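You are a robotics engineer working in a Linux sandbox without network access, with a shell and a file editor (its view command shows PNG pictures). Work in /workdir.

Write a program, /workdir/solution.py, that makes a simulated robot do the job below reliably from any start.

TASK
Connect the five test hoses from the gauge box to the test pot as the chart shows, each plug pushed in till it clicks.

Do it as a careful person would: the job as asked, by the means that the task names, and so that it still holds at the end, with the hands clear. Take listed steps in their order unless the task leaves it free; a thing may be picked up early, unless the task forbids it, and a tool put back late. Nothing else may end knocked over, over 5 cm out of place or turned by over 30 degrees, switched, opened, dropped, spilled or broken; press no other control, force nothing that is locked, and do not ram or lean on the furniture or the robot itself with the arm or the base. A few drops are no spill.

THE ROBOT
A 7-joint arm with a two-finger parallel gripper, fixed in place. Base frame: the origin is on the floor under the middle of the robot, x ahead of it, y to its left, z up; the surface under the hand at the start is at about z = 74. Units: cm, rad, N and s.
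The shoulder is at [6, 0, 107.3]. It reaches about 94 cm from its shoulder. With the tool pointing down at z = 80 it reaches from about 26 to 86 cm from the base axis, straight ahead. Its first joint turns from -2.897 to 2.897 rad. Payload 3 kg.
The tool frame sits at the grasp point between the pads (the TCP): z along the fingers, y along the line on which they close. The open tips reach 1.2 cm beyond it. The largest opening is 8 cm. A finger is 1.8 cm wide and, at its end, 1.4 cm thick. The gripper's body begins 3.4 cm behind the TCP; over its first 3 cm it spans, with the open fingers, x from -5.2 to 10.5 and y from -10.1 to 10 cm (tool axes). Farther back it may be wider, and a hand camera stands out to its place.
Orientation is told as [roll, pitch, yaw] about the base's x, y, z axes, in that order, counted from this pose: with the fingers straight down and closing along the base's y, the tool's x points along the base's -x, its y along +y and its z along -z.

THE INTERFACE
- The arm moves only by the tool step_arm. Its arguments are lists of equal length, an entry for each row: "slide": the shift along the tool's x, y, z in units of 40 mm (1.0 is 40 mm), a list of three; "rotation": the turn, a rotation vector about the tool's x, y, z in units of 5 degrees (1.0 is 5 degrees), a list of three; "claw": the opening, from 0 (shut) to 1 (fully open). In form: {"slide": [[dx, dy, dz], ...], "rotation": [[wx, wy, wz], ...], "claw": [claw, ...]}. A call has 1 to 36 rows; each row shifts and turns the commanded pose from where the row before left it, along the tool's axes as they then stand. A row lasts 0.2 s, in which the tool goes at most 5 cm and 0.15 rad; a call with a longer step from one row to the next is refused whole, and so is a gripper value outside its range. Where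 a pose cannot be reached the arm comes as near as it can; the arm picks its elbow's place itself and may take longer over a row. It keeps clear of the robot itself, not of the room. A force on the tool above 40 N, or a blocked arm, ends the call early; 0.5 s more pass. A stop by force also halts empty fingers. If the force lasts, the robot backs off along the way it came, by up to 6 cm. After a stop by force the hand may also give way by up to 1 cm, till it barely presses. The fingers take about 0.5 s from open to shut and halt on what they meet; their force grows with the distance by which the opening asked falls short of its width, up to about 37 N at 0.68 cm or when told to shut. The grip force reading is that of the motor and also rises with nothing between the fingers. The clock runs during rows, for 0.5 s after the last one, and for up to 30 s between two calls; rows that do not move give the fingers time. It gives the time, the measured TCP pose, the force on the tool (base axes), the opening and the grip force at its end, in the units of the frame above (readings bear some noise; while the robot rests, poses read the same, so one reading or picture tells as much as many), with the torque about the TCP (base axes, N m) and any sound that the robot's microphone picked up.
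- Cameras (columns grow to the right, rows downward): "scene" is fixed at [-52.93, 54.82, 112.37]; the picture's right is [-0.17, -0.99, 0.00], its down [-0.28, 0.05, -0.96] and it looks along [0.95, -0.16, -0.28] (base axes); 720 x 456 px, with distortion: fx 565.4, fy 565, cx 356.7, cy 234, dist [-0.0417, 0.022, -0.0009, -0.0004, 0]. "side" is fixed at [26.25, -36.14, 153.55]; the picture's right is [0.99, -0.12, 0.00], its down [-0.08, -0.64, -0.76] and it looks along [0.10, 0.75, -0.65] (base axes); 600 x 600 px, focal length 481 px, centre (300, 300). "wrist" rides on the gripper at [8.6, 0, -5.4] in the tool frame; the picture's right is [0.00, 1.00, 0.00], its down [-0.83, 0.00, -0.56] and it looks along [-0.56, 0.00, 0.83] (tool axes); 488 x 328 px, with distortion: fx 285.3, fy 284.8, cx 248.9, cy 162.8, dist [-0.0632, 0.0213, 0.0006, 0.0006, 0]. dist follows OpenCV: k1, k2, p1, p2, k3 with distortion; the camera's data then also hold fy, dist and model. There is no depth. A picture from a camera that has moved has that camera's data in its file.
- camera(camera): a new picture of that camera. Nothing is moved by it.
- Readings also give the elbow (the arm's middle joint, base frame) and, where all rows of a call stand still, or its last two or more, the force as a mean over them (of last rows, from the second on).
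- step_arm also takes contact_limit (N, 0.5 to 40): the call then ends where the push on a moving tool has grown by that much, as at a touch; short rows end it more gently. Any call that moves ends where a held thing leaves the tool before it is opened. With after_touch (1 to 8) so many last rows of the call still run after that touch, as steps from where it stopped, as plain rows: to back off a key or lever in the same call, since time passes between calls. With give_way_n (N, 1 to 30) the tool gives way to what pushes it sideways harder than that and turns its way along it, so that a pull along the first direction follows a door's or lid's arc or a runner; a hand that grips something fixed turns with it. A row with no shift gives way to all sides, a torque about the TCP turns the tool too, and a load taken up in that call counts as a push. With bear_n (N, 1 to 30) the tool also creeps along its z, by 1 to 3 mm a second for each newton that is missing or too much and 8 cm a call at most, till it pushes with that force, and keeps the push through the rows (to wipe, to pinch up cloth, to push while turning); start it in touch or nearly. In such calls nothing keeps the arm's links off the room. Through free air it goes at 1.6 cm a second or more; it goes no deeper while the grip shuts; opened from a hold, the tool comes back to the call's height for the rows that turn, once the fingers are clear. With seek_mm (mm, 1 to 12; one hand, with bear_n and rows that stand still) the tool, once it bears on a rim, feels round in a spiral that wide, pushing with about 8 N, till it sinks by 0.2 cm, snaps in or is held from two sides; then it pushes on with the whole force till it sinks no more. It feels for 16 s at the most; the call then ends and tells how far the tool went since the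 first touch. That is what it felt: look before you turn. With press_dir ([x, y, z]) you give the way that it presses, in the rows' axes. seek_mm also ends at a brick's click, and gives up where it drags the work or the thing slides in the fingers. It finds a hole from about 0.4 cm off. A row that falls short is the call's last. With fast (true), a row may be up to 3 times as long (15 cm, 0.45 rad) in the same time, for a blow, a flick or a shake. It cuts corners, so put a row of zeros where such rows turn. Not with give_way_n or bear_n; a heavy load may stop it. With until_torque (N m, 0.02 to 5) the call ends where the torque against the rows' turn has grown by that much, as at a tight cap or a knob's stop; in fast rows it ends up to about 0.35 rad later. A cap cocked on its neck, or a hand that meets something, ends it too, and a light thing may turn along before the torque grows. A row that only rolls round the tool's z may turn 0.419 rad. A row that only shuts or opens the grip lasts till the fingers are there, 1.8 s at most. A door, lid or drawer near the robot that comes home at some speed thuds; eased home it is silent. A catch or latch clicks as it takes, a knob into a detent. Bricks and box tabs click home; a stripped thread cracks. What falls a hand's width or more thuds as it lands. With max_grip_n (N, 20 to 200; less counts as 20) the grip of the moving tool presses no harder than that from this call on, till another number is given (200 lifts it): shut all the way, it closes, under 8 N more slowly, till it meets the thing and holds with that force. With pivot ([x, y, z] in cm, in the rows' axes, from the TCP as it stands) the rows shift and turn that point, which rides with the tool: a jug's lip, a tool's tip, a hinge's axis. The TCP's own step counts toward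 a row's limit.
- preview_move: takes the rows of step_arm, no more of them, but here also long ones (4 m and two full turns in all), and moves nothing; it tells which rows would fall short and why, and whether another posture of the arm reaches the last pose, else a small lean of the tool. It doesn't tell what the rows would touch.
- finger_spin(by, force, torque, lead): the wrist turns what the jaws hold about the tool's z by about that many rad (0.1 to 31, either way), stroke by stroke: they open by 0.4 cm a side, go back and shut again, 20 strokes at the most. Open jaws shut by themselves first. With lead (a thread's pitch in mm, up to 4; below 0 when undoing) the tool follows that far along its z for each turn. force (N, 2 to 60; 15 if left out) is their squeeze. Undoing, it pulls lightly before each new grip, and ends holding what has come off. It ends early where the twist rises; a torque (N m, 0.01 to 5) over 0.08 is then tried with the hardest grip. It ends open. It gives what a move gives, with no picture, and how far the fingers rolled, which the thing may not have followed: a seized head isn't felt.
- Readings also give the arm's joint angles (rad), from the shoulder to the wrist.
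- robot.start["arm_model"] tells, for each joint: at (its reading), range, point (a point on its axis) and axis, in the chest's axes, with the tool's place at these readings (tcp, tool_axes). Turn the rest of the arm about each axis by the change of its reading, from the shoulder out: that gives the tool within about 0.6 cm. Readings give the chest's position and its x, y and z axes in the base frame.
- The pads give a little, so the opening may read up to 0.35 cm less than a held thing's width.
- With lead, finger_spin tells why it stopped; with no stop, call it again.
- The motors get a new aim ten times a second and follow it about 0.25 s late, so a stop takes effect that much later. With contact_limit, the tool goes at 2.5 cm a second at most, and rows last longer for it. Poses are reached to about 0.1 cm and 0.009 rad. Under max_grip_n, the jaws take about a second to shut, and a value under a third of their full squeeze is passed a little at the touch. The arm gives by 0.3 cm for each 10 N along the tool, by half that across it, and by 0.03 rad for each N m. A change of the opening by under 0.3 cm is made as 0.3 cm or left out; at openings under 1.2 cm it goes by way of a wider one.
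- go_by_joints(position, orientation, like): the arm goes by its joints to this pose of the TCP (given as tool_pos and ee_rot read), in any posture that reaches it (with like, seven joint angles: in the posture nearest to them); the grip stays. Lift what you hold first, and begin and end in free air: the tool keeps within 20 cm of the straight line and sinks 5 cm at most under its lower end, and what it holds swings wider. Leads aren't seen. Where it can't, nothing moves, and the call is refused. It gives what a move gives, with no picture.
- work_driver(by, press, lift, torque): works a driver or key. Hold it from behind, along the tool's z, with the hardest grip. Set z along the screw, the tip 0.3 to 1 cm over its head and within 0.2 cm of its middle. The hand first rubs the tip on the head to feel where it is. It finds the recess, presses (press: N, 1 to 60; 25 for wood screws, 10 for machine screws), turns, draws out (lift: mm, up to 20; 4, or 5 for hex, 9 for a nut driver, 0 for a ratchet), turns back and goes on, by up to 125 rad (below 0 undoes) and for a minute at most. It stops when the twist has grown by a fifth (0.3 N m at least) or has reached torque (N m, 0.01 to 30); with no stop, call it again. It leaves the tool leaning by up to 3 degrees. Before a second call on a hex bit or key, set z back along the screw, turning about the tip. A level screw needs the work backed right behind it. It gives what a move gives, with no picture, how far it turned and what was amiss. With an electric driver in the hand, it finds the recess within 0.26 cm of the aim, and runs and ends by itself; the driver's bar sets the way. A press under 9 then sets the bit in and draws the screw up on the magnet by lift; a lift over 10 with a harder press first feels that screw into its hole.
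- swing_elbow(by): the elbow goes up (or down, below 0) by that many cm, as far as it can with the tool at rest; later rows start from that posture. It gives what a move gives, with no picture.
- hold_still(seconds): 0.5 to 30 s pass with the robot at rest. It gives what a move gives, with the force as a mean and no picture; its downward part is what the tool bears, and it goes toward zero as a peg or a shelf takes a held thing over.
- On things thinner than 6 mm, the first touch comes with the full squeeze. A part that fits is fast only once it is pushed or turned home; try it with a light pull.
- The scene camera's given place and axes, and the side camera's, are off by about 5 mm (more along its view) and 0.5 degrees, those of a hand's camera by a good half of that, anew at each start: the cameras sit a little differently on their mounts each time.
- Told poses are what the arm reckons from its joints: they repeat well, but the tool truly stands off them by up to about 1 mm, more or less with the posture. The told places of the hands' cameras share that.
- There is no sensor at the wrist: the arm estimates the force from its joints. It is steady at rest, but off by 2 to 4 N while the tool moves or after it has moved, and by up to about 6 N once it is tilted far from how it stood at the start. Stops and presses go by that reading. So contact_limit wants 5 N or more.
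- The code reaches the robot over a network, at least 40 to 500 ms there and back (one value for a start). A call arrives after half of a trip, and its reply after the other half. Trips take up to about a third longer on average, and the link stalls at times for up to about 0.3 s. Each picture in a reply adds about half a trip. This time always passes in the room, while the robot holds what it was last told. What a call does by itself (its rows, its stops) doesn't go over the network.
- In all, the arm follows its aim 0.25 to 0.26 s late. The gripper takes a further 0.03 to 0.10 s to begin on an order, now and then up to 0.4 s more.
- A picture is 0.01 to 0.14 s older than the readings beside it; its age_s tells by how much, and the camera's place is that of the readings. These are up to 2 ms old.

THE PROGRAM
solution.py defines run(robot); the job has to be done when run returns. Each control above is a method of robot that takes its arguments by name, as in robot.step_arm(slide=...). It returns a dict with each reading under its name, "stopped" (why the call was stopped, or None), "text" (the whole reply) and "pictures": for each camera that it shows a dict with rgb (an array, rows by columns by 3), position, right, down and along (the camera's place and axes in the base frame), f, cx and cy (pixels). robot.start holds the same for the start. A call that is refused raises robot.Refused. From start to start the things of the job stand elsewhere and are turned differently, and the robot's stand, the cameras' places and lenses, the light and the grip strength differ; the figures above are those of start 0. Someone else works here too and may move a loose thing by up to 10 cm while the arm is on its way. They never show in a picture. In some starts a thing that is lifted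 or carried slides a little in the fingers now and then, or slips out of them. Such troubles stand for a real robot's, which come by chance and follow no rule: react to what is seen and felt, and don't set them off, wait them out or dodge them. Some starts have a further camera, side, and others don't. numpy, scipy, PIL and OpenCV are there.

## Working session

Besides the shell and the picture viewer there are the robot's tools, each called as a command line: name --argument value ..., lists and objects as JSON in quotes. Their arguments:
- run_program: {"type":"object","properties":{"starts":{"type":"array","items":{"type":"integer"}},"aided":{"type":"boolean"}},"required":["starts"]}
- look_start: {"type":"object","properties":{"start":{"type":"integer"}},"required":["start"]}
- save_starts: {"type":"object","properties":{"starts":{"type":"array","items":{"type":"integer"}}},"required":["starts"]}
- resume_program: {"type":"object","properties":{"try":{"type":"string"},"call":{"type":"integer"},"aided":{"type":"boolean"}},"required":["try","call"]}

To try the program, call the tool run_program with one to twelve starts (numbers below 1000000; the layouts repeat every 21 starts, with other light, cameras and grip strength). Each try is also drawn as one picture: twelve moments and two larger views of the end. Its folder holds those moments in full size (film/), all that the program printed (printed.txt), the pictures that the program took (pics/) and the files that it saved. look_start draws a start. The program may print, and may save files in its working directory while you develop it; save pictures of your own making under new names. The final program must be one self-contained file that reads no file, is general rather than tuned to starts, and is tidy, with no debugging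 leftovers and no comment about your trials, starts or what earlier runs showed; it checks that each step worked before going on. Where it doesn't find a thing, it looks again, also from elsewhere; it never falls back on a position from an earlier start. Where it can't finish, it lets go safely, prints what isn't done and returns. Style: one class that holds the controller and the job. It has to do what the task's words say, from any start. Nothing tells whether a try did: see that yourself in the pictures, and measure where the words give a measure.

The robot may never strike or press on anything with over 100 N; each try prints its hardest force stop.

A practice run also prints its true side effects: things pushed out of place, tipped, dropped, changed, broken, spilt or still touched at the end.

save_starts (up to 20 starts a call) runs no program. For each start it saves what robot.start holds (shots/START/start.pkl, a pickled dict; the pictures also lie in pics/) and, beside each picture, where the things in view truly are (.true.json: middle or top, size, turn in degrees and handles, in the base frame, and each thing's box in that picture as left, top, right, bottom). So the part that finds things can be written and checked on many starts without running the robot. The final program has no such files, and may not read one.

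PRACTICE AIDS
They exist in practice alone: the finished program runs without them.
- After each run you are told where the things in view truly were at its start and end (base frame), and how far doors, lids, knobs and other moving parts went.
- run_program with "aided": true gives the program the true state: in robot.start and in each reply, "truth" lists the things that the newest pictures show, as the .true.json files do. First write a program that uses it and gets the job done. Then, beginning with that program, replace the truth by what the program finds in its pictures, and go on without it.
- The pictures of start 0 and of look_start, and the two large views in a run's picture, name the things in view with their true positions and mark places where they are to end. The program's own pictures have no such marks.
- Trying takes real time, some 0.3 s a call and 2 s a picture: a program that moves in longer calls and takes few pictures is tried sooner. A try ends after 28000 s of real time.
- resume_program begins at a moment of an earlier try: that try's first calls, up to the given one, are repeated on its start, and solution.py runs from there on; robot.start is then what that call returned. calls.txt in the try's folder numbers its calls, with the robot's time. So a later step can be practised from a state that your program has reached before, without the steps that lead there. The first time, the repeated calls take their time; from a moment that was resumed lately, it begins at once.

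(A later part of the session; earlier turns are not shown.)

```bash
cd /workdir && ls && cat job.py
```

```text
__pycache__
base.py
build.sh
cam.py
collect.py
dev.py
dr.py
held.py
job.py
job_011.py
job_012.py
job_013.py
job_016.py
lay.py
lg.sh
lg2.sh
lr.sh
m1.py
m2.py
m3.py
main.py
mont.py
off.py
pf.py
pics
pm.py
pu.py
pv.py
res.py
runs
shots
sm.py
solution.py
st.py
start0
sv.py
t1.py
t10.py
t11.py
t12.py
t13.py
t2.py
t3.py
t4.py
t5.py
t6.py
t7.py
t8.py
t9.py
tmp
tr.py
vis.py
vis_011.py
vis_012.py
vis_013.py
vis_016.py


def tool_axes(yaw, tilt, roll=0.0):
    """The tool's axes when it faces along yaw with the fingers leaning forward by tilt and to the left by roll."""
    return Rotation.from_euler("ZYX", [yaw, -tilt, roll]).as_matrix() @ DOWN


def make_pose(position, yaw, tilt, roll=0.0):
    """A pose, with yaw unwound to where the wrist joint can follow it."""
    bearing = np.arctan2(position[1] - SHOULDER[1], position[0] - SHOULDER[0])
    return np.r_[position, bearing + wrap(yaw - bearing), tilt, roll]


def shifted(pose, shift):
    return pose + np.r_[shift, 0, 0, 0]


def raised(pose, height):
    return shifted(pose, max(height - pose[2], 0) * UP)


def in_reach(pose):
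    fingers = tool_axes(*pose[3:])[:, 2]
    wrist = pose[:3] - 20.7 * fingers - SHOULDER
    along = wrist @ fingers
    turn = pose[3] - np.arctan2(pose[1] - SHOULDER[1], pose[0] - SHOULDER[0])
    stretch = np.hypot(np.linalg.norm(wrist - along * fingers) - 8.8 * np.cos(turn), along)
    return stretch < 69.5 and np.hypot(*wrist[:2]) > 22 and abs(turn) < 2.5


def grid_points(xs, ys, zs):
    return np.array(list(itertools.product(xs, ys, zs)), float)


def finger_points(opening, side):
    """The corners of one finger in the tool frame."""
    return np.r_[grid_points([-0.9, 0.9], side * (opening / 2 + np.array([0, 1.4])), [1.2]),
                 grid_points([-1.2, 1.2], side * (opening / 2 + np.array([0, 2.8])), [-3.4])]


def hand_points(opening):
    """Points on the underside of the fingers, the hand, its camera and the wrist, in the tool frame."""
    across = np.linspace(-10.1, 10.1, 15)
    turn = np.linspace(0, 2 * np.pi, 24)
    return np.r_[finger_points(opening, 1), finger_points(opening, -1), grid_points([-0.9, 0.9], [0], [1.2]),
                 grid_points([-2.3, 0, 2.3], across, [-3.4]), grid_points([-3.3, 3.3], across, [-5.4, -8]),
                 grid_points([-5.2], np.linspace(-4, 4, 7), [-5.2, -8]), grid_points([7.5, 9.5, 11.5], [-1.6, 0, 1.6], [-4.8]),
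                 np.c_[9 * np.cos(turn), 9 * np.sin(turn), np.full(24, -11.5)]]


def box_frame(box):
    """The foot of the middle of a box's face, and its inward, leftward and upward axes as rows."""
    return np.r_[box.middle[:2], TABLE], np.array([heading(box.heading), leftward(box.heading), UP])


class Trouble(Exception):
    """A step that did not work."""


class HoseJob:
    """Finds the boxes, reads the chart and plugs in one hose end after the other."""

    def __init__(self, robot):
        self.robot = robot
        self.mount = np.zeros(6)
        self.boxes = {}
        self.chart = {}
        self.seated = set()
        self.loose = []
        self.setbacks = collections.Counter()
        self.misses = []
        self.snagged = set()
        self.searched = 0
        self.strictness = 1.0
        self.rest = None
        self.clicked = False
        self.opening = 8.0
        self.read(robot.start, resync=True)

    # Arm

    def read(self, reply, resync):
        self.reply = reply
        self.position = np.array(reply["tool_pos"], float)
        self.force = np.array(reply["ft_force"], float)
        self.clicked |= any(sound in str(reply.get("heard", "")) for sound in ("snap", "click"))
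        if resync:
            roll, pitch, yaw = reply["ee_rot"]
            self.pose, self.axes = make_pose(self.position, yaw, -pitch, roll), tool_axes(yaw, -pitch, roll)

    def line(self, waypoints, pace):
        """Poses from the commanded one through the waypoints, at most pace cm apart."""
        poses = [self.pose]
        for goal in waypoints:
            change = goal - poses[-1]
            count = int(np.ceil(max(np.linalg.norm(change[:3]) / pace, np.linalg.norm(change[3:]) / 0.14, 1e-6)))
            poses.extend(np.linspace(poses[-1], goal, count + 1)[1:])
        return poses[1:]

    def move(self, *waypoints, pace=4.5, rest=0, **options):
        """Moves through the waypoints. Returns whether it got to the last one."""
        poses = self.line(waypoints, pace)
        poses += [poses[-1] if poses else self.pose] * rest
        for first in range(0, len(poses), 36):
            slides, turns = [], []
            for pose in poses[first:first + 36]:
                axes = tool_axes(*pose[3:])
                slides.append(((pose[:3] - self.pose[:3]) @ self.axes / 4).tolist())
                turns.append((Rotation.from_matrix(self.axes.T @ axes).as_rotvec() / np.radians(5)).tolist())
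                self.pose, self.axes = pose, axes
            reply = self.robot.step_arm(slide=slides, rotation=turns, claw=[self.opening / 8] * len(slides), **options)
            short = bool(reply["stopped"]) or np.linalg.norm(reply["tool_pos"] - self.pose[:3]) > 1.2
            self.read(reply, resync=short or "bear_n" in options)
            if short:
                return False
        return True

    def set_fingers(self, opening):
        self.opening = opening
        self.move(rest=1)

    def solids(self):
        """The boxes and the seated plugs, each as a box's frame and two opposite corners in it."""
        for name, box in self.boxes.items():
            yield box, BLOCKS[name]
            yield box, TOWERS[name]
        for colour, name in self.seated:
            left = (2 - self.chart[colour][name]) * PITCH
            yield self.boxes[name], ((-4.9, left - 0.85, PORT_HEIGHT - 0.85), (0, left + 0.85, PORT_HEIGHT + 0.85))

    def clearance(self, poses, opening, held=()):
        """The least distance of the hand, and of points held in it, from what stands on the table."""
        shape = np.array([*hand_points(opening), *held])
        points = np.concatenate([pose[:3] + shape @ tool_axes(*pose[3:]).T for pose in poses])
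        least = np.inf
        for box, (low, high) in [*self.solids(), *((box, BACKGROUND) for box in self.boxes.values())]:
            origin, axes = box_frame(box)
            local = (points - origin) @ axes.T
            outside = np.maximum(np.maximum(np.r_[low[:2], -TABLE] - local, local - high), 0)
            least = min(least, np.linalg.norm(outside, axis=1).min())
        return least

    def route(self, waypoints, held=(), lowest=CARRY_HEIGHT):
        """The way up, and on over the waypoints, at the lowest height that is clear."""
        for height in lowest + np.arange(0, 25, 2.0):
            way = [raised(pose, height) for pose in (self.pose, *waypoints)]
            poses = [pose for a, b in zip(way, way[1:]) for pose in np.linspace(a, b, 25)]
            if self.clearance(poses, self.opening, held) > 0.8:
                return way
        raise Trouble("there is no clear way")

    def travel(self, goal):
        """Takes the empty hand to a pose in free air."""
        for limit in (0.9, 0.0):
            self.untwist(limit)
            if self.move(*self.route([goal]), goal, rest=1):
                return self.read(self.reply, resync=True)
            if "force" in str(self.reply["stopped"]):
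                break
        raise Trouble("the arm was held up on its way")

    def untwist(self, limit):
        """Swings the elbow back into the arm's plane, high over the table, once it has wandered so far aside."""
        if abs(self.reply["joint angles"][2]) < limit:
            return
        bearing = np.arctan2(self.pose[1] - SHOULDER[1], self.pose[0] - SHOULDER[0])
        high = np.r_[SHOULDER[:2] + 48 * heading(bearing)[:2], TABLE + 30, self.pose[3], 0, 0]
        if not self.move(raised(self.pose, TABLE + 18), high) and "force" in str(self.reply["stopped"]):
            raise Trouble("the arm was held up on its way")
        try:
            reply = self.robot.go_by_joints(position=high[:3].tolist(), orientation=[0, 0, float(wrap(high[3]))],
                                            like=[bearing, -0.1, 0, 2.3, 0, 0.95, bearing - high[3]])
            self.read(reply, resync=True)
        except self.robot.Refused:
            self.read(self.robot.swing_elbow(by=20), resync=True)

    # Looking

    def picture(self):
        return remount(make_view(self.robot.camera(camera="wrist")["pictures"]["wrist"]), self.mount)

    def look(self, target, height, slant, yaw, aside=0.0):
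        """A picture of the target from so high over it, slanting forward, or more so if that pose can't be had."""
        for extra in np.arange(0, 0.7, 0.05):
            angle = min(slant + extra, 1.35)
            tilt = angle + 0.1 - CAMERA_TILT
            camera = target + height * (UP - np.tan(angle) * heading(yaw)) + aside
            pose = make_pose(camera - tool_axes(yaw, tilt) @ CAMERA_PLACE, yaw, tilt)
            if in_reach(pose) and pose[2] > CARRY_HEIGHT - 3 and self.clearance([pose], self.opening) > 1:
                self.travel(pose)
                return self.picture()
        raise Trouble("a place can't be looked at")

    def paint(self, view, pose, solids):
        """Adds colour maps to a view taken at a pose, less the fingers and the given solids."""
        view.maps = colour_maps(view)
        for side in (1, -1):
            corners = finger_points(self.opening, side)
            hide(view, pose[:3] + (corners + 0.3 * np.sign(corners - corners.mean(0))) @ tool_axes(*pose[3:]).T)
        for box, (low, high) in solids:
            origin, axes = box_frame(box)
            hide(view, origin + grid_points(*np.transpose([low, high]) + [-0.15, 0.15]) @ axes)
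        return view

    def look_at_table(self, target, height, slant, yaw, aside=0.0):
        return self.paint(self.look(target, height, slant, yaw, aside), self.pose, self.solids())

    def look_closely(self, target, angle):
        """Two close pictures of something that lies along angle, from either side of it."""
        across = 4.5 * leftward(angle) * np.sign((self.position - target) @ leftward(angle))
        return [self.look_at_table(target, 18, 0.2, self.bench.heading, aside) for aside in (across, -across)]

    @property
    def bench(self):
        """The middle and heading of the two boxes' faces taken together."""
        gauge, pot = self.boxes["gauge box"], self.boxes["test pot"]
        return Record(middle=(gauge.middle + pot.middle) / 2, heading=gauge.heading + wrap(pot.heading - gauge.heading) / 2)

    def spot(self, forward, left, height=0.0):
        origin, axes = box_frame(self.bench)
        return origin + np.array([forward, left, height]) @ axes

    def on_bench(self, point):
        """How far a point is forward of the boxes' faces and to the left of the gap between them."""
        origin, axes = box_frame(self.bench)
        return axes[:2] @ (point - origin)

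    # Boxes and chart

    def rough_boxes(self):
        """Yields guesses of the port rows: from the first pictures, then from a sweep of the hand's camera."""
        for picture in sorted(self.robot.start["pictures"].items(), reverse=True):
            yield from find_port_rows(make_view(picture[1])).items()
        for bearing in (0.6, 0.0, 1.2, -0.6, -1.2):
            yield from find_port_rows(self.look(68 * heading(bearing) + TABLE * UP, 36, 0.75, bearing)).items()

    def look_at_box(self, name, middle, angle):
        """The box, found in a frontal picture of where it is thought to be, or None."""
        for height in (20, 28):
            box = find_port_rows(self.look(middle, height, 0.85, angle)).get(name)
            if box:
                return box
        return None

    def find_boxes(self):
        for name, guess in self.rough_boxes():
            other, side = ("test pot", -1) if name == "gauge box" else ("gauge box", 1)
            first = self.look_at_box(name, guess.middle, guess.heading)
            for left in (28 * side, -28 * side) if first else ():
                second = self.look_at_box(other, first.middle + left * leftward(first.heading), first.heading)
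                if second:
                    self.boxes = {other: second, name: first}
                    return
        raise Trouble("the gauge box and the test pot weren't found")

    def measure_boxes(self):
        """Measures the ports and the camera's mounting error from close by. Returns the ports' labels."""
        views = {name: [self.look(box.middle, BOX_VIEW + 2 * abs(turn), 0.85, box.heading + turn) for turn in (0.5, 0, -0.5)]
                 for name, box in self.boxes.items()}
        for search in (1.4, 0.5):
            sightings = [(view, name, measure_rings(view, box, search)) for name, box in self.boxes.items() for view in views[name]]
            if min(len(rings) for _, _, rings in sightings) < 2:
                raise Trouble("the ports don't show clearly")
            self.mount, errors = adjust_boxes(self.boxes, sightings)
        if errors.std() > 1:
            raise Trouble("the pictures of the ports don't agree")
        for name, box in self.boxes.items():
            box.signs = top_strip(views[name][1], box)
        return {name: port_labels(views[name][1], box) for name, box in self.boxes.items()}

    def check_box(self, name):
        """Whether a box still stands where it did and holds its plugs. Takes note of any change."""
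        box, farther, unchanged = self.boxes[name], 0, True
        for _ in range(5):
            view = self.look(box.middle, BOX_VIEW + farther, 0.85, box.heading)
            found = follow_box(view, box)
            if found.score > 0.5 and not farther and np.abs(port_points(found) - port_points(box)).max() < 0.2:
                free = [port for port, _ in measure_rings(view, box, 0.4)]
                lost = {(colour, name) for colour, ports in self.chart.items() if ports[name] in free} & self.seated
                self.seated -= lost
                return unchanged and not lost
            if found.score > 0.5:
                box.middle, box.heading, farther, unchanged = found.middle, found.heading, 0, False
            else:
                farther += 8
        raise Trouble(f"the {name} wasn't found again")

    def study_chart(self, labels):
        for left, height, slant in ((8, 12, 1.25), (8, 18, 1.15), (-4, 14, 1.25), (20, 14, 1.25), (0, 12, 1.35)):
            view = self.paint(self.look(self.spot(14, left, 22), height, slant, self.bench.heading), self.pose, ())
            self.chart = read_chart(view, self.bench.heading, labels)
            if self.chart:
                return
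        raise Trouble("the chart couldn't be read")

    def prepare(self):
        for attempt in range(3):
            try:
                self.boxes = {}
                self.find_boxes()
                return self.study_chart(self.measure_boxes())
            except Trouble:
< truncated lines 360-498 >
...10)
        self.rest = grip.pose
        if self.position[2] < grip.pose[2] + 0.42:
            self.set_fingers(0.0)
        if not self.holds(grip):
            self.misses.append(grip.pose)
            raise Trouble("the fingers didn't get hold of it")

    def holds(self, grip):
        return abs(self.reply["opening"] - grip.width) <= 0.22

    def check_hold(self, grip):
        if not self.holds(grip):
            raise Trouble("the plug slipped out of the fingers")

    def let_go(self):
        """Opens the fingers and lifts the hand clear. Should a hose hang on a finger, it gives slack and slips out sideways."""
        if self.opening == 0:
            self.set_fingers(GRIP_OPENING - 0.2)
        high = max(TABLE + 22, self.pose[2] + 3)
        for left in (0, 4, -8, 12, -16, 8, 0):
            if self.move(raised(self.pose, high), pace=0.5, contact_limit=8):
                return
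            aside = left * leftward(self.pose[3])
            for drop in (8, 6, 4, 2, 0):
                low = shifted(self.pose, -drop * UP)
                if low[2] > TABLE + 2 and self.clearance(np.linspace(low, shifted(low, aside), 9), 8.0) > 0.3:
                    self.move(low, pace=0.5, contact_limit=12)
                    self.set_fingers(8.0)
                    self.move(shifted(self.pose, aside), pace=0.5, contact_limit=10)
                    break

    def put_down(self):
        """Lays what is held at its resting place, and lets go."""
        if self.opening == 0 and self.reply["opening"] > 0.15:
            if np.linalg.norm(self.pose[:2] - self.rest[:2]) > 1:
                self.move(*self.way_to(self.rest), pace=1.0, contact_limit=11)
            low = np.r_[self.pose[:2], self.rest[2] + 0.3, self.pose[3:]]
            self.move(*itertools.takewhile(self.has_room, self.line([low], 0.5)), contact_limit=8)
        self.let_go()

    # Plugging

    def inspect(self, plug):
        """The pose of a plug from close by, and the pictures."""
        views = self.look_closely(plug.centre, plug.heading)
        starts = [other for view in views for other in find_plugs(view, plug.colour)] + [plug]
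        fits = [fit_plug(views, plug.colour, other.centre + lift * UP, other.heading)
                for other in starts if np.linalg.norm(other.centre - plug.centre) < 3 for lift in (0, 1)]
        plug = max(fits, key=lambda fit: fit.score - 0.02 * fit.centre[2])
        if plug.centre[2] < TABLE + PLUG_RADIUS + 0.21:
            plug.centre[2], plug.axis = TABLE + PLUG_RADIUS, heading(plug.heading)
        return plug, views

    def connect(self, plug, name, views):
        """Takes a loose plug to its port, or into the open if it can't be gripped well where it lies."""
        grips = []
        if self.plug_grips(plug, name, views) or self.body_grips(plug, views):
            found, close = self.inspect(plug)
            if found.score >= 0.5:
                for grip in self.plug_grips(found, name, close):
                    if grip.clutter < 0.12:
                        self.pick_up(grip, close)
                        return self.plug_in(grip, name, views)
                grips = self.body_grips(found, close)
            elif self.setbacks[plug.colour] < 1:
                raise Trouble("the plug is no longer where it was seen")
        self.setbacks[plug.colour] += 0.4
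        grip = min(grips + self.hose_grips(plug, views), key=lambda grip: grip.cost, default=None)
        if not grip:
            raise Trouble("neither the plug nor its hose can be gripped")
        if grip.width == PLUG_WIDTH:
            self.pick_up(grip, close)
            self.find_rest(grip, views)
            self.put_down()
        else:
            self.pull_clear(plug, self.inspect_hose(grip), views)

    def plug_in(self, grip, name, views):
        self.carry(grip, name)
        self.find_rest(grip, views)
        self.push_home(grip, name)
        self.seated.add((grip.colour, name))
        self.setbacks[grip.colour], self.strictness = 0, 1.0
        self.let_go()

    def pick_up(self, grip, views):
        """Grips a plug; if a hose lies across its nose, draws it out backward from under that."""
        self.take(grip)
        grip.drop += self.position[2] - grip.pose[2]
        out = shifted(make_pose(self.position, *grip.pose[3:]), 0.3 * UP - grip.lead * heading(grip.pose[3]))
        beside = self.crowding(views, grip.pose, np.linspace(-grip.lead, -1, 12), [-1.5, 1.5], self.chart)
        if beside.max(0).min() > 0.5 and self.has_room(out, PLUG_WIDTH):
            self.move(out, pace=0.5, contact_limit=8)

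    def way_to(self, goal, wide=False):
        """The way for a held plug to over a pose: low if that is near, else over the other hoses or wide round them."""
        places = [self.on_bench(pose[:3]) for pose in (self.pose, goal)]
        low, high = sorted(left for _, left in places)
        nose = [np.array([-4.6, side, 2.0]) for side in (-0.75, 0.75)]

        def held_back(pose, distance):
            return shifted(pose, -max(self.on_bench(pose[:3])[0] + distance, 0) * heading(self.bench.heading))

        if high - low < 12 and not wide:
            crosses = any(low - 2 < self.port_places(colour)[name] < high + 2 for colour, name in self.seated)
            return self.route([goal], nose, CARRY_HEIGHT - (0 if crosses else 2.5))
        swing = [held_back(pose, 18) for pose in np.linspace(self.pose, goal, 5)[1:-1]] if wide else []
        return self.route([held_back(self.pose, 9), *swing, held_back(goal, 9), goal], nose, CARRY_HEIGHT - 3 * wide)

    def carry(self, grip, name):
        """Brings the held plug to just before its port. A hose that snags takes the other way next time."""
        goal = self.seat_pose(grip, name, -1.6)
        arrived = self.move(*self.way_to(goal, grip.colour in self.snagged), goal, pace=1.0, rest=2, contact_limit=11)
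        self.check_hold(grip)
        if not arrived and not self.move(*self.way_to(goal), goal, pace=0.4, rest=2, contact_limit=7):
            self.snagged ^= {grip.colour}
            raise Trouble("the plug was held up on its way")
        self.read(self.reply, resync=True)

    def push_home(self, grip, name):
        """Feels for the port, pushes until the plug clicks, rocking it if it sticks, and tries it with a light pull."""
        inward = heading(self.boxes[name].heading)
        mouth = self.seat_pose(grip, name, 0)
        free, self.clicked = self.force, False

        def depth(point):
            return (point[:3] - mouth[:3]) @ inward

        def press():
            while not self.clicked and depth(self.pose) < SEAT_DEPTH + 1.0:
                lacking = 26 - (free - self.force) @ inward
                if lacking < 1 or not self.move(shifted(self.pose, np.clip(lacking / 60, 0.13, 0.35) * inward), rest=1):
                    break
            self.check_hold(grip)

        self.move(shifted(mouth, -0.8 * inward), shifted(mouth, 0.65 * inward), pace=0.2, rest=2, contact_limit=14)
        if depth(self.position) > 0.17:
            press()
        if depth(self.position) < 0.33 and not self.clicked:
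            self.move(make_pose(self.position - 0.15 * inward, *mouth[3:]))
            self.move(rest=5, bear_n=14, seek_mm=6, press_dir=(inward @ self.axes).tolist())
            press()
        arm = (grip.drop * UP - grip.lead * inward) @ tool_axes(*mouth[3:])
        for yaw, tilt in ROCKING:
            if self.clicked or depth(self.position) > SEAT_DEPTH + 0.5:
                break
            tip = self.position + (depth(self.pose) - depth(self.position)) * inward - self.axes @ arm
            angles = mouth[3:] + (yaw, tilt, 0)
            self.move(np.r_[tip + tool_axes(*angles) @ arm, angles], rest=1)
            press()
        home = depth(self.position)
        self.move(make_pose(self.position - 0.26 * inward, *self.pose[3:]), pace=0.15, rest=1)
        if not self.clicked or depth(self.position) < home - 0.2:
            self.move(shifted(self.pose, -2.8 * inward), pace=0.3, contact_limit=28)
            raise Trouble("the plug didn't click home")
        self.move(make_pose(self.position, *self.pose[3:]))

    # Drawing a plug into the open

    def grips_across(self, views, part, flips=(0, np.pi), rolls=(0,)):
        """The grips on a part of a hose: a point, its heading, its width and how far it is behind the plug's middle."""
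        grips = []
        for flip, skew, tilt in itertools.product(flips, (0, 0.4, -0.4, 0.7, -0.7), (0.05, 0.25)):
            opening = GRIP_OPENING + (1 + part.width) * abs(skew)
            for roll in rolls:
                lowest = TABLE + 1.4 + 0.7 * tilt + (opening / 2 + 0.7) * abs(roll)
                pose = make_pose(np.r_[part.point[:2], max(part.point[2], lowest)], part.angle + flip + skew, tilt, roll)
                if self.has_room(pose, opening):
                    grip = Record(**vars(part), pose=pose, opening=opening, flip=flip, lead=PLUG_NOSE + part.behind, drop=0.0)
                    grip.cost = abs(part.behind) + 2 * flip + 2 * abs(skew) + 8 * tilt + 60 * self.clutter(views, grip)
                    grips.append(grip)
                    break
        return grips

    def body_grips(self, plug, views):
        """The grips that serve to lay a plug down elsewhere."""
        parts = [Record(colour=plug.colour, width=PLUG_WIDTH, behind=behind, angle=plug.heading,
                        point=plug.centre - behind * plug.axis + 0.25 * UP) for behind in (1.2, 0.5, -0.2, -0.9)]
        return [grip for part in parts for grip in self.grips_across(views, part, flips=(0,), rolls=(0, 0.08, -0.08))]

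    def hose_grips(self, plug, views):
        """The grips along a plug's hose. A half hidden plug may have been seen the wrong way round."""
        trace = max((trace_hose(views, plug, plug.heading + flip) for flip in (0, np.pi)), key=lambda trace: min(len(trace), 6))
        parts = [Record(colour=plug.colour, width=HOSE_WIDTH, behind=behind, angle=angle, point=point)
                 for behind, (point, angle) in enumerate(trace[1:], 5)]
        return [grip for part in parts for grip in self.grips_across(views, part) if self.clearance([grip.pose], grip.opening) > 1]

    def inspect_hose(self, rough):
        """The best grip on a hose near a roughly known one, from close by."""
        close, grips = self.look_closely(rough.point, rough.angle), []
        for shift in (0, 1.5, -1.5):
            point, angle, score = fit_hose(close, rough.colour, rough.point - shift * heading(rough.angle), rough.angle)
            if score >= 0.4 and rough.behind + shift >= 5:
                grips += self.grips_across(close, Record(colour=rough.colour, width=HOSE_WIDTH, behind=rough.behind + shift, angle=angle, point=point))
        grips = [grip for grip in grips if grip.cost < rough.cost + 12]
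        if not grips:
            self.misses.append(rough.pose)
            raise Trouble("the hose doesn't lie free where it was seen")
        return min(grips, key=lambda grip: grip.cost)

    def free_place(self, colour, point, views):
        """A place for a plug in the open, not far from a point and within easy reach of its hose."""
        here = self.on_bench(point)
        anchors = [left for name, left in self.port_places(colour).items() if (colour, name) in self.seated]
        patch = grid_points(np.arange(-4, 4.1, 0.3), np.arange(-4, 4.1, 0.3), [0.5])

        def cost(place):
            busy = sum(hose_likeness(views, other, self.spot(*place) + patch).mean() for other in self.chart if other != colour)
            way = np.linalg.norm(place - here)
            apart = [(place[1] - anchor) * np.sign(here[1] - anchor) for anchor in anchors]
            return 40 * busy + 0.15 * way + max(6 - way, 0) + sum(0.4 * max(12 - gap, gap - self.span(colour), 0) for gap in apart)

        return min((np.array([forward, np.clip(here[1] + shift, -38, 38)]) for forward in (-12, -15, -18) for shift in range(-15, 16, 3)), key=cost)

    def find_rest(self, grip, views):
        """Picks a free place near the hand at which the held plug can be laid down, facing the boxes."""
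        forward, left = self.free_place(grip.colour, self.position, views)
        pose = make_pose(self.spot(forward - 1, left, 1.5), self.bench.heading, 0.12)
        if self.has_room(pose):
            self.rest = pose

    def pull_clear(self, plug, grip, views):
        """Draws a plug into the open in front of the boxes, by its hose."""
        self.take(grip)
        forward, left = self.free_place(plug.colour, plug.centre, views)
        goal = self.spot(max(forward - 1 - grip.behind, -24), left, 3.0)
        turn = np.clip(wrap(self.bench.heading + grip.flip - grip.pose[3]), -1.5, 1.5)
        ways = [self.line([raised(self.pose, goal[2]), np.r_[goal, grip.pose[3] + share * turn, 0.05, 0]], 1.0) for share in (1, 0.5, 0)]
        way = max((list(itertools.takewhile(self.has_room, way)) for way in ways), key=len)
        if way:
            self.move(*way, np.r_[way[-1][:2], TABLE + 1.8, way[-1][3:]], contact_limit=10)
        self.let_go()

    # The job

    def work(self):
        """Connects one hose end, or else moves it to where that can be done."""
        views = self.survey()
        if not self.loose:
            self.strictness = max(self.strictness - 0.2, 0.5)
            raise Trouble("no loose plug was found")
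        plug, name = self.choose(views)
        if not self.check_box(name):
            return
        try:
            self.connect(plug, name, views)
        except Trouble as trouble:
            self.setbacks[plug.colour] += 1
            raise Trouble(f"{plug.colour} hose: {trouble}")

    def connect_all(self):
        """Works until all plugs are in and a look at both boxes bears that out."""
        doubtful = False
        for _ in range(ROUNDS):
            try:
                if doubtful or self.complete():
                    doubtful = False
                    for name in self.boxes:
                        self.check_box(name)
                    if self.complete():
                        return
                self.work()
            except (Trouble, self.robot.Refused) as trouble:
                print(f"Trying again: {trouble}.")
                self.read(self.reply, resync=True)
                self.put_down()
                doubtful = True

    def complete(self):
        return len(self.seated) == 2 * len(self.chart)

    def run(self):
        try:
            self.prepare()
            self.connect_all()
            self.travel(make_pose(self.spot(-16, 0, 30), self.bench.heading, -0.2))
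        except (Trouble, self.robot.Refused) as trouble:
            print(f"Stopped: {trouble}.")
        if not self.chart:
            print("Not done: no hose is connected.")
        for colour in self.chart or ():
            for name in self.open_ends(colour):
                print(f"Not done: the {colour} hose isn't connected to the {name}.")


def run(robot):
    HoseJob(robot).run()
```

```bash
cd /workdir && cat vis.py
```

```text
"""Connects the five test hoses from the gauge box to the test pot as the chart shows.

The wrist camera measures the ports and reads the chart. Then, plug by plug, the robot surveys the
table, takes a plug between its fingers, pushes it into its port until it clicks, and tries it with
a light pull. Lengths are in cm, angles in rad, forces in N; a pose is [x, y, z, yaw, tilt, roll].
"""
import collections
import functools
import itertools
from types import SimpleNamespace as Record

import cv2
import numpy as np
from scipy import ndimage
from scipy.optimize import least_squares, linear_sum_assignment
from scipy.spatial.transform import Rotation

UP = np.array([0.0, 0.0, 1.0])
TABLE = 74.0

# The robot
DOWN = np.diag([-1.0, 1.0, -1.0])
SHOULDER = np.array([6.0, 0.0, 107.3])
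CAMERA_PLACE = np.array([8.6, 0.0, -5.4])
CAMERA_TILT = 0.594
CARRY_HEIGHT = TABLE + 8.0
GRIP_OPENING = 2.6
BOX_VIEW = 11.0
ROUNDS = 40

# Turns of the hand (yaw, tilt) about the tip of a plug that sticks in its port
ROCKING = [(0, -0.04), (0, -0.08), (0, -0.12), (0, -0.16), (0, -0.06), (0, 0), (0, 0.05), (0, 0.1), (0, 0.14), (0, 0.04),
           (0, -0.1), (0, 0.1), (0, -0.12), (0, 0.12), (0, 0), (0.08, 0), (-0.08, 0), (0, -0.1), (0, 0.1), (0, 0)]

# The boxes; solids are opposite corners (inward, leftward, upward) from the foot of a face's middle
TOPS = {"gauge box": 7.65, "test pot": 7.0}
PORT_HEIGHT = 4.2
PITCH = 4.6
RING_RADII = (0.58, 0.95)
BLOCKS = {name: ((0, -12.5, 0), (12, 12.5, top)) for name, top in TOPS.items()}
TOWERS = {"gauge box": ((4, -11.6, 0), (11, 11.6, 13)), "test pot": ((2, -4.2, 0), (10, 4.2, 13))}
BACKGROUND = ((14, -90, 0), (60, 90, 40))

# The hoses; a hue is its middle and half width in degrees, and its least strength
HUES = {"red": (32, 22, 0.45), "yellow": (80, 24, 0.45), "green": (170, 32, 0.30), "blue": (250, 22, 0.38)}
LEAST_COLLAR = {"black": 0.3, "yellow": -1.0}
HOSE_WIDTH = 0.45
PLUG_WIDTH = 1.38
PLUG_RADIUS = 0.75
PLUG_NOSE = 3.05
SEAT_DEPTH = 1.28

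# A grid over a plug and its surroundings, and how much its body, collar and boot count
ALONG, ACROSS = (a.ravel() for a in np.meshgrid(np.arange(-3.075, 2.6, 0.15), np.arange(-1.275, 1.3, 0.15)))
BULGE = np.sqrt(np.maximum(PLUG_RADIUS ** 2 - ACROSS ** 2, 0))
PART_WEIGHTS = np.array([0.6, 0.25, 0.15])


def heading(angle):
    return np.array([np.cos(angle), np.sin(angle), 0.0])


def leftward(angle):
    return np.array([-np.sin(angle), np.cos(angle), 0.0])


def wrap(angle):
    return (angle + np.pi) % (2 * np.pi) - np.pi


def smooth_step(x, low, high):
    return np.clip((x - low) / (high - low), 0, 1)


def blur(image, sigma):
    return cv2.GaussianBlur(np.asarray(image, np.float32), (0, 0), sigma)


def make_view(picture):
    """A picture with its camera model and its white-balanced log colours."""
    log = np.log(blur(picture["rgb"], 0.6) + 6)
    light = log.mean(2)
    grey = (np.ptp(log, axis=2) < 0.25) & (light >= np.median(light))
    white = np.median(log[grey] if grey.any() else log.reshape(-1, 3), axis=0)
    axes = np.array([picture[k] for k in ("right", "down", "along")], float).T
    place = np.array(picture["position"], float)
    return Record(
        rgb=picture["rgb"], log=(log - white).astype(np.float32), told=(place, axes), place=place, axes=axes,
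        matrix=np.array([[picture["f"], 0, picture["cx"]], [0, picture.get("fy", picture["f"]), picture["cy"]], [0, 0, 1.0]]),
        dist=np.array(picture.get("dist", np.zeros(5)), float))


def project(view, points):
    """Pixels of base-frame points; those far outside of the picture get (-1000, -1000)."""
    q = (np.asarray(points, float) - view.place) @ view.axes
    depth = np.maximum(q[..., 2], 1e-3)
    x, y = q[..., 0] / depth, q[..., 1] / depth
    k1, k2, p1, p2, k3 = view.dist
    r2 = np.minimum(x * x + y * y, 4.0)
    gain = 1 + r2 * (k1 + r2 * (k2 + r2 * k3))
    u = x * gain + 2 * p1 * x * y + p2 * (r2 + 2 * x * x)
    v = y * gain + 2 * p2 * x * y + p1 * (r2 + 2 * y * y)
    pixels = np.stack([u, v], -1) * np.diag(view.matrix)[:2] + view.matrix[:2, 2]
    return np.where((r2 < 4.0)[..., None], pixels, -1000.0)


def rays(view, pixels):
    flat = cv2.undistortPoints(np.array(pixels, float).reshape(-1, 1, 2), view.matrix, view.dist)[:, 0]
    out = np.c_[flat, np.ones(len(flat))] @ view.axes.T
    return out / np.linalg.norm(out, axis=1, keepdims=True)


def on_plane(view, pixels, point, normal):
    out = rays(view, pixels)
    return view.place + out * ((point - view.place) @ normal / (out @ normal))[:, None]


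def sample(image, pixels, outside=0.0):
    pixels = np.asarray(pixels, np.float32)
    grid = pixels.reshape(-1, pixels.shape[-2], 2)
    out = cv2.remap(image, grid, None, cv2.INTER_LINEAR, borderValue=(outside,) * 4)
    return out.reshape(pixels.shape[:-1] + image.shape[2:])


def yellowness(view):
    return (view.log[..., 0] + view.log[..., 1]) / 2 - view.log[..., 2]


def port_points(box):
    """The five ports of a box, from left to right as seen from the front."""
    return box.middle + np.outer(np.arange(2, -3, -1) * PITCH, leftward(box.heading))


def find_port_rows(view):
    """Rows of five brass rings in one picture: the best one on blue and the best one on grey."""
    yellow = yellowness(view)
    red = view.log[..., 0] - view.log[..., 1]
    peaks = []
    for size in (2.0, 3.2, 5.0, 8.0):
        spots = blur(yellow, size) - blur(yellow, 2 * size)
        top = spots == ndimage.maximum_filter(spots, int(2 * size) + 3)
        top &= (spots > 0.012) & (blur(red, size) > blur(red, 2 * size))
        peaks.append(np.argwhere(top)[:, ::-1])
    turn = np.linspace(0, 2 * np.pi, 12, endpoint=False)
    level = (TABLE + PORT_HEIGHT) * UP
    best = {}
    for pixels in (p for p in peaks if len(p) >= 2):
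        points = on_plane(view, pixels, level, UP)
        points = points[(np.hypot(points[:, 0], points[:, 1]) < 110) & ((points - view.place) @ view.axes[:, 2] > 0)]
        gaps = np.linalg.norm(points[:, None] - points, axis=2)
        for i, j in zip(*np.nonzero(np.triu(np.abs(gaps / (4 * PITCH) - 1) < 0.12))):
            centres = points[i] + np.outer(np.linspace(0, 1, 5), points[j] - points[i])
            if np.sort(np.linalg.norm(centres[:, None] - points, axis=2).min(1))[-2] > 1.5:
                continue
            along = (points[j] - points[i]) / gaps[i, j]
            inward = np.cross(along, UP)
            inward *= np.sign(inward @ (centres[2] - view.place))
            circle = np.outer(np.cos(turn), along) + np.outer(np.sin(turn), UP)
            ring = project(view, centres[:, None] + 0.75 * circle)
            face = project(view, centres[:, None] + np.outer([-2.0, -1.6, 1.6, 2.0], along))
            hole = project(view, centres[:, None] + 0.1 * circle)
            tint = sample(yellow, face)
            rim = np.percentile(sample(yellow, ring), 30, axis=1) - np.sort(tint, axis=1)[:, -2]
            dark = sample(view.log[..., 0], ring).mean(1) - sample(view.log[..., 0], hole).mean(1)
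            score = np.sort(np.minimum(rim, 2 * dark + 0.1))[:2].mean()
            blue = np.median(tint, axis=1) < -0.15
            name = "gauge box" if blue.all() else "test pot"
            if score > 0.04 and blue.all() == blue.any() and (name not in best or score > best[name].score):
                best[name] = Record(middle=centres[2], heading=np.arctan2(inward[1], inward[0]), top=TOPS[name], score=score)
    return best


def remount(view, mount):
    """Corrects the told place and axes of a wrist picture by the camera's mounting error."""
    place, axes = view.told
    view.place = place + axes @ mount[:3]
    view.axes = axes @ Rotation.from_rotvec(mount[3:]).as_matrix()
    return view


def face_patch(view, image, centre, angle, half_width, half_height, cell):
    """An upright, frontal cut-out of a box's face."""
    right = np.arange(-round(half_width / cell), round(half_width / cell) + 1) * cell
    down = np.arange(-round(half_height / cell), round(half_height / cell) + 1) * cell
    points = centre - right[None, :, None] * leftward(angle) - down[:, None, None] * UP
    return sample(image, project(view, points))


def measure_rings(view, box, search):
    """(port, pixel) of each brass ring that shows whole within search cm of where it is expected."""
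    cell, half = 0.04, 1.2
    steps = np.arange(-round(half / cell), round(half / cell) + 1) * cell
    radius = np.hypot(steps[:, None], steps)
    pattern = blur((radius > RING_RADII[0]) & (radius < RING_RADII[1]), 3)
    found = []
    for port, point in enumerate(port_points(box)):
        patch = face_patch(view, yellowness(view), point, box.heading, half + search, half + search, cell)
        match = cv2.matchTemplate(patch, pattern, cv2.TM_CCOEFF_NORMED)
        row, col = np.unravel_index(match.argmax(), match.shape)
        if match[row, col] < 0.72 or min(row, col) == 0 or max(row, col) == len(match) - 1:
            continue
        peak = lambda a, b, c: 0.5 * (a - c) / min(a - 2 * b + c, -1e-9)
        right = (col + peak(*match[row, col - 1:col + 2]) - len(match) // 2) * cell
        down = (row + peak(*match[row - 1:row + 2, col]) - len(match) // 2) * cell
        found.append((port, project(view, point - right * leftward(box.heading) - down * UP)))
    return found


def adjust_boxes(boxes, sightings):
    """Fits the boxes' poses and the wrist camera's mounting error to all rings seen. Returns the latter."""
    names = list(boxes)
    doubt = np.repeat([0.3, 0.006], 3)

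    def errors(x):
        for k, name in enumerate(names):
            boxes[name].middle, boxes[name].heading = np.r_[x[7 + 3 * k:9 + 3 * k], x[6]], x[9 + 3 * k]
        out = [x[:6] / doubt, [(x[6] - TABLE - PORT_HEIGHT) / 0.1]]
        for view, name, rings in sightings:
            ports, pixels = zip(*rings)
            out.append((project(remount(view, x[:6]), port_points(boxes[name])[list(ports)]) - pixels).ravel())
        return np.concatenate(out)

    start = np.r_[np.zeros(6), TABLE + PORT_HEIGHT, np.ravel([[*boxes[n].middle[:2], boxes[n].heading] for n in names])]
    best = least_squares(errors, start, x_scale="jac").x
    return best[:6], errors(best)[7:]


def top_strip(view, box, turn=0.0, margin=0):
    """The row of signs on a box's top, seen from above at a pixel a millimetre, with a margin of so many pixels."""
    inward, left = (np.arange(low - margin, high + margin) / 10 for low, high in ((4, 32), (-113, 113)))
    angle = box.heading + turn
    points = box.middle + (box.top - PORT_HEIGHT) * UP + inward[:, None, None] * heading(angle) + left[:, None] * leftward(angle)
    strip = blur(sample(view.log[..., 0], project(view, points)), 1)
    return strip - cv2.blur(strip, (41, 1))


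def follow_box(view, box):
    """Finds a box again by the signs on its top: how well they match, and its middle and heading."""
    def match(turn, margin=120):
        errors = cv2.matchTemplate(top_strip(view, box, turn, margin), box.signs, cv2.TM_SQDIFF)
        inward, left = (np.array(np.unravel_index(errors.argmin(), errors.shape)) - margin) / 10
        angle = box.heading + turn
        return Record(score=1 - errors.min() / (box.signs ** 2).sum(), turn=turn, heading=angle,
                      middle=box.middle + inward * heading(angle) + left * leftward(angle))

    rough = max(map(match, np.linspace(-0.48, 0.48, 25)), key=lambda found: found.score)
    return max(map(match, rough.turn + np.linspace(-0.024, 0.024, 13)), key=lambda found: found.score)


def colour_maps(view):
    """How surely each pixel shows each of the hoses' colours; brass counts as yellow."""
    red, green, blue = np.moveaxis(view.log, -1, 0)
    u, v = (red - green) / 2 ** 0.5, (red + green - 2 * blue) / 6 ** 0.5
    strength, hue = np.hypot(u, v), np.arctan2(v, u)
    maps = {}
    for name, (middle, width, least) in HUES.items():
        off = np.abs(np.degrees(wrap(hue - np.radians(middle))))
        maps[name] = smooth_step(strength, 0.6 * least, 1.4 * least) * smooth_step(-off, -width - 6, -width + 6)
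    light = view.log.max(2)
    around = blur(cv2.morphologyEx(light, cv2.MORPH_CLOSE, np.ones((61, 61))), 5)
    limit = np.minimum(around - 0.55, -0.65)
    maps["black"] = smooth_step(limit - light, -0.15, 0.15) * smooth_step(-strength, -0.35, -0.2)
    return {name: image.astype(np.float32) for name, image in maps.items()}


def glyph(ink):
    """The largest blot of a cut-out, scaled to a standard size, with zero mean and unit norm."""
    low, high = np.percentile(ink, [30, 98])
    ink = smooth_step(ink, low, high + 1e-3)
    labels, count = ndimage.label(ink > 0.5)
    if count == 0:
        return np.zeros(16 * 24)
    frame = ndimage.find_objects(labels)[np.bincount(labels.ravel())[1:].argmax()]
    out = blur(cv2.resize(ink[frame].astype(np.float32), (16, 24), interpolation=cv2.INTER_AREA), 1).ravel()
    out -= out.mean()
    return out / (np.linalg.norm(out) + 1e-9)


def port_labels(view, box):
    """The signs printed over the ports of a box."""
    out = []
    for point in port_points(box):
        patch = face_patch(view, view.log[..., 0], point + 2.0 * UP, box.heading, 1.3, 0.85, 0.04)
        out.append(glyph(np.abs(np.exp(patch) - np.median(np.exp(patch)))))
    return np.array(out)


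def straight_bars(image):
    """The two ends of each long, straight, evenly wide blot."""
    labels, _ = ndimage.label(image > 0.5)
    for label in np.nonzero(np.bincount(labels.ravel())[1:] > 120)[0] + 1:
        pixels = np.argwhere(labels == label)[:, ::-1]
        spread, axes = np.linalg.eigh(np.cov(pixels.T))
        width, length = np.sqrt(12 * spread)
        if 8 * width < length < 40 * width and len(pixels) > 0.8 * width * length:
            along = (pixels - pixels.mean(0)) @ axes[:, 1]
            yield pixels.mean(0) + np.outer([along.min(), along.max()], axes[:, 1])


def read_chart(view, angle, labels):
    """{colour: {box: port}} by matching the signs at the ends of the chart's bars to the port labels, or None."""
    grid = np.array([(end, row) for row in range(5) for end in range(2)], float)
    for bars in itertools.product(*(straight_bars(image) for image in view.maps.values())):
        bars = [sorted(ends, key=lambda end: -rays(view, end)[0] @ leftward(angle)) for ends in bars]
        order = np.argsort([-rays(view, ends)[:, 2].sum() for ends in bars])
        ends = np.array(bars)[order].reshape(-1, 2)
        warp, _ = cv2.findHomography(grid, ends)
        if warp is None or np.abs(cv2.perspectiveTransform(grid[None], warp)[0] - ends).max() > 4:
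            continue
        chart = {list(view.maps)[k]: {} for k in order}
        for name, span in (("gauge box", (-0.22, -0.02)), ("test pot", (1.02, 1.22))):
            cells = [np.dstack(np.meshgrid(np.linspace(*span, 48), row + np.linspace(-0.6, 0.45, 48))) for row in range(5)]
            signs = [glyph(-np.exp(sample(view.log[..., 1], cv2.perspectiveTransform(cell, warp)))) for cell in cells]
            likeness = np.array(signs) @ labels[name].T
            rows, ports = linear_sum_assignment(-likeness)
            if likeness[rows, ports].min() < 0.5 or (likeness.argmax(1) != ports).sum() > 1:
                return None
            for ends, port in zip(chart.values(), ports):
                ends[name] = int(port)
        return chart
    return None


def contrast(inside, outside):
    return inside / inside.sum() - outside / outside.sum()


@functools.lru_cache
def plug_pattern(colour):
    """Weights over a plug's surface and surroundings for its body, its brass collar and its black boot."""
    boot = (ALONG < -2.1) & (np.abs(ACROSS) < 0.45)
    body = (ALONG > -2.1) & (ALONG < 0.9) & (np.abs(ACROSS) < PLUG_RADIUS)
    collar = (ALONG > 0.9) & (ALONG < 1.8) & (np.abs(ACROSS) < PLUG_RADIUS)
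    if colour == "yellow":
        body = body | collar
    return [(colour, contrast(body, ~(body | boot) & (ALONG > -2.7))),
            ("yellow", contrast(collar, ~(body | collar) & (ALONG > 0.3))),
            ("black", contrast(boot, ~(body | boot) & (ALONG < -1.5)))]


def plug_likeness(view, colour, centres, axes):
    """How well body, collar and boot show for plugs with these centres and directions, each up to 1."""
    centres, axes = np.broadcast_arrays(np.atleast_2d(centres), np.atleast_2d(axes))
    side = np.cross(axes, view.place - centres)
    side /= np.linalg.norm(side, axis=1, keepdims=True)
    frames = np.stack([axes, side, np.cross(side, axes)], 1)
    pixels = project(view, centres[:, None] + np.c_[ALONG, ACROSS, BULGE] @ frames)
    return np.stack([sample(view.maps[name], pixels) @ weights for name, weights in plug_pattern(colour)], 1)


def fit_plug(views, colour, centre, angle, lift=True):
    """The plug near the given pose that fits the views best; with lift, its ends may be off the table."""
    def pose(x):
        slope = (x[:, 4] - x[:, 3]) / 3
        axes = np.c_[np.cos(x[:, 2] / 2), np.sin(x[:, 2] / 2), slope] / np.hypot(1, slope)[:, None]
        return np.c_[x[:, :2], TABLE + PLUG_RADIUS + (x[:, 3] + x[:, 4]) / 2], axes

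    def likeness(x):
        return np.mean([plug_likeness(view, colour, *pose(x)) for view in views], axis=0)

    moves = np.array([[1, 0, 0, 0, 0], [0, 1, 0, 0, 0], [0, 0, 1, 0, 0], [0, 0, 0, 1, 0], [0, 0, 0, 0, 1], [0, 0, 0, 1, 1.0]])
    sight = np.mean([view.place for view in views], axis=0) - centre
    moves[3:, :2] = np.outer([0.5, 0.5, 1], sight[:2] / sight[2])
    moves = moves[:6 if lift else 3]
    moves = np.r_[np.zeros((1, 5)), moves, -moves]
    height = centre[2] - TABLE - PLUG_RADIUS
    best, step = np.array([centre[0], centre[1], 2 * angle, height, height]), 0.4
    while step > 0.02:
        trials = best + step * moves
        trials[:, 3:] = np.maximum(trials[:, 3:], 0)
        winner = (likeness(trials) @ PART_WEIGHTS).argmax()
        best, step = trials[winner], step if winner else step / 2
    (centre,), (axis,) = pose(best[None])
    parts = likeness(best[None])[0]
    return Record(colour=colour, centre=centre, axis=axis, heading=wrap(best[2] / 2), parts=parts, score=parts @ PART_WEIGHTS)


def find_plugs(view, colour, strictness=1.0):
    """The plugs of one colour that lie in view; with less strictness, partly hidden ones too."""
    cell, level = 0.25, TABLE + PLUG_RADIUS
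    steps = np.arange(-48, 48, cell)
    floor = np.dstack([*np.meshgrid(view.place[0] + steps, view.place[1] + steps), np.full((len(steps),) * 2, level)])
    thick = blur(sample(view.maps[colour], project(view, floor)), 0.5 / cell)
    turns, shifts = (a.ravel() for a in np.meshgrid(np.linspace(-np.pi, np.pi, 18, endpoint=False), [-0.4, 0.4, 1.2]))
    axes = np.c_[np.cos(turns), np.sin(turns), 0 * turns]
    found = []
    for spot in floor[(thick > 0.55) & (thick < 0.995) & (thick == ndimage.maximum_filter(thick, 7))]:
        centres = spot + shifts[:, None] * axes
        parts = plug_likeness(view, colour, centres, axes)
        best = (parts @ PART_WEIGHTS).argmax()
        if parts[best, 0] > 0.25:
            found.append(max((fit_plug([view], colour, centres[best], turns[best] + flip, lift=False) for flip in (0, np.pi)),
                             key=lambda plug: plug.score))
    least = strictness * np.array([0.5, 0.45, LEAST_COLLAR.get(colour, 0.12)])
    return [plug for plug in found if np.all(np.r_[plug.score, plug.parts[:2]] > least)]


def hose_likeness(views, colour, points):
    """How surely the hose shows at these points on the table, in the view that shows it best."""
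    return np.max([sample(view.maps[colour], project(view, points)) for view in views], axis=0)


def trace_hose(views, plug, angle, length=28):
    """Points a centimetre apart along the hose behind a plug with this heading, each with its own heading."""
    point = plug.centre - 3.3 * heading(angle)
    point[2] = TABLE + 0.5
    bends = np.linspace(-0.6, 0.6, 17)
    trace = []
    while len(trace) < length:
        ways = np.array([heading(angle + bend) for bend in bends])
        for reach in (0.6, 2.8, 5.0):
            seen = hose_likeness(views, plug.colour, point - ways[:, None] * (reach + np.linspace(0, 2.2, 12))[:, None]).mean(1)
            best = (blur(seen[None], 1)[0] - 0.1 * np.abs(bends)).argmax()
            if seen[best] >= 0.2:
                break
        else:
            break
        point, angle = point - ways[best], angle + bends[best]
        trace.append((point, angle))
    return trace


def fit_hose(views, colour, point, angle):
    """The middle and heading of the piece of hose near a point, and how well it shows."""
    shift, turn, lift = (a.ravel() for a in np.meshgrid(np.arange(-2, 2.1, 0.15), np.linspace(-0.5, 0.5, 9), np.arange(0.3, 3, 0.4)))
    middles = np.r_[point[:2], TABLE] + np.outer(shift, leftward(angle)) + np.outer(lift, UP)
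    along = np.c_[np.cos(angle + turn), np.sin(angle + turn), 0 * turn]
    line = middles[:, None] + along[:, None] * np.linspace(-1.5, 1.5, 9)[:, None]
    side = np.cross(UP, along)[:, None]
    scores = np.min([sum(weight * hose_likeness([view], colour, line + offset * side).mean(1)
                         for offset, weight in ((-0.55, -0.5), (-0.12, 0.5), (0.12, 0.5), (0.55, -0.5))) for view in views], axis=0)
    best = (scores - 0.03 * lift - 0.03 * np.abs(shift)).argmax()
    return middles[best], angle + turn[best], scores[best]


def hide(view, corners):
    """Blanks a convex solid out of a view's colour maps."""
    pixels = project(view, np.concatenate([corners + share * (corners[:, None] - corners) for share in (0, 0.25, 0.5)]).reshape(-1, 3))
    pixels = pixels[pixels[:, 0] > -999]
    if len(pixels) > 2:
        outline = cv2.convexHull(np.round(pixels).astype(np.int32))
        for image in view.maps.values():
            cv2.fillConvexPoly(image, outline, 0)
```

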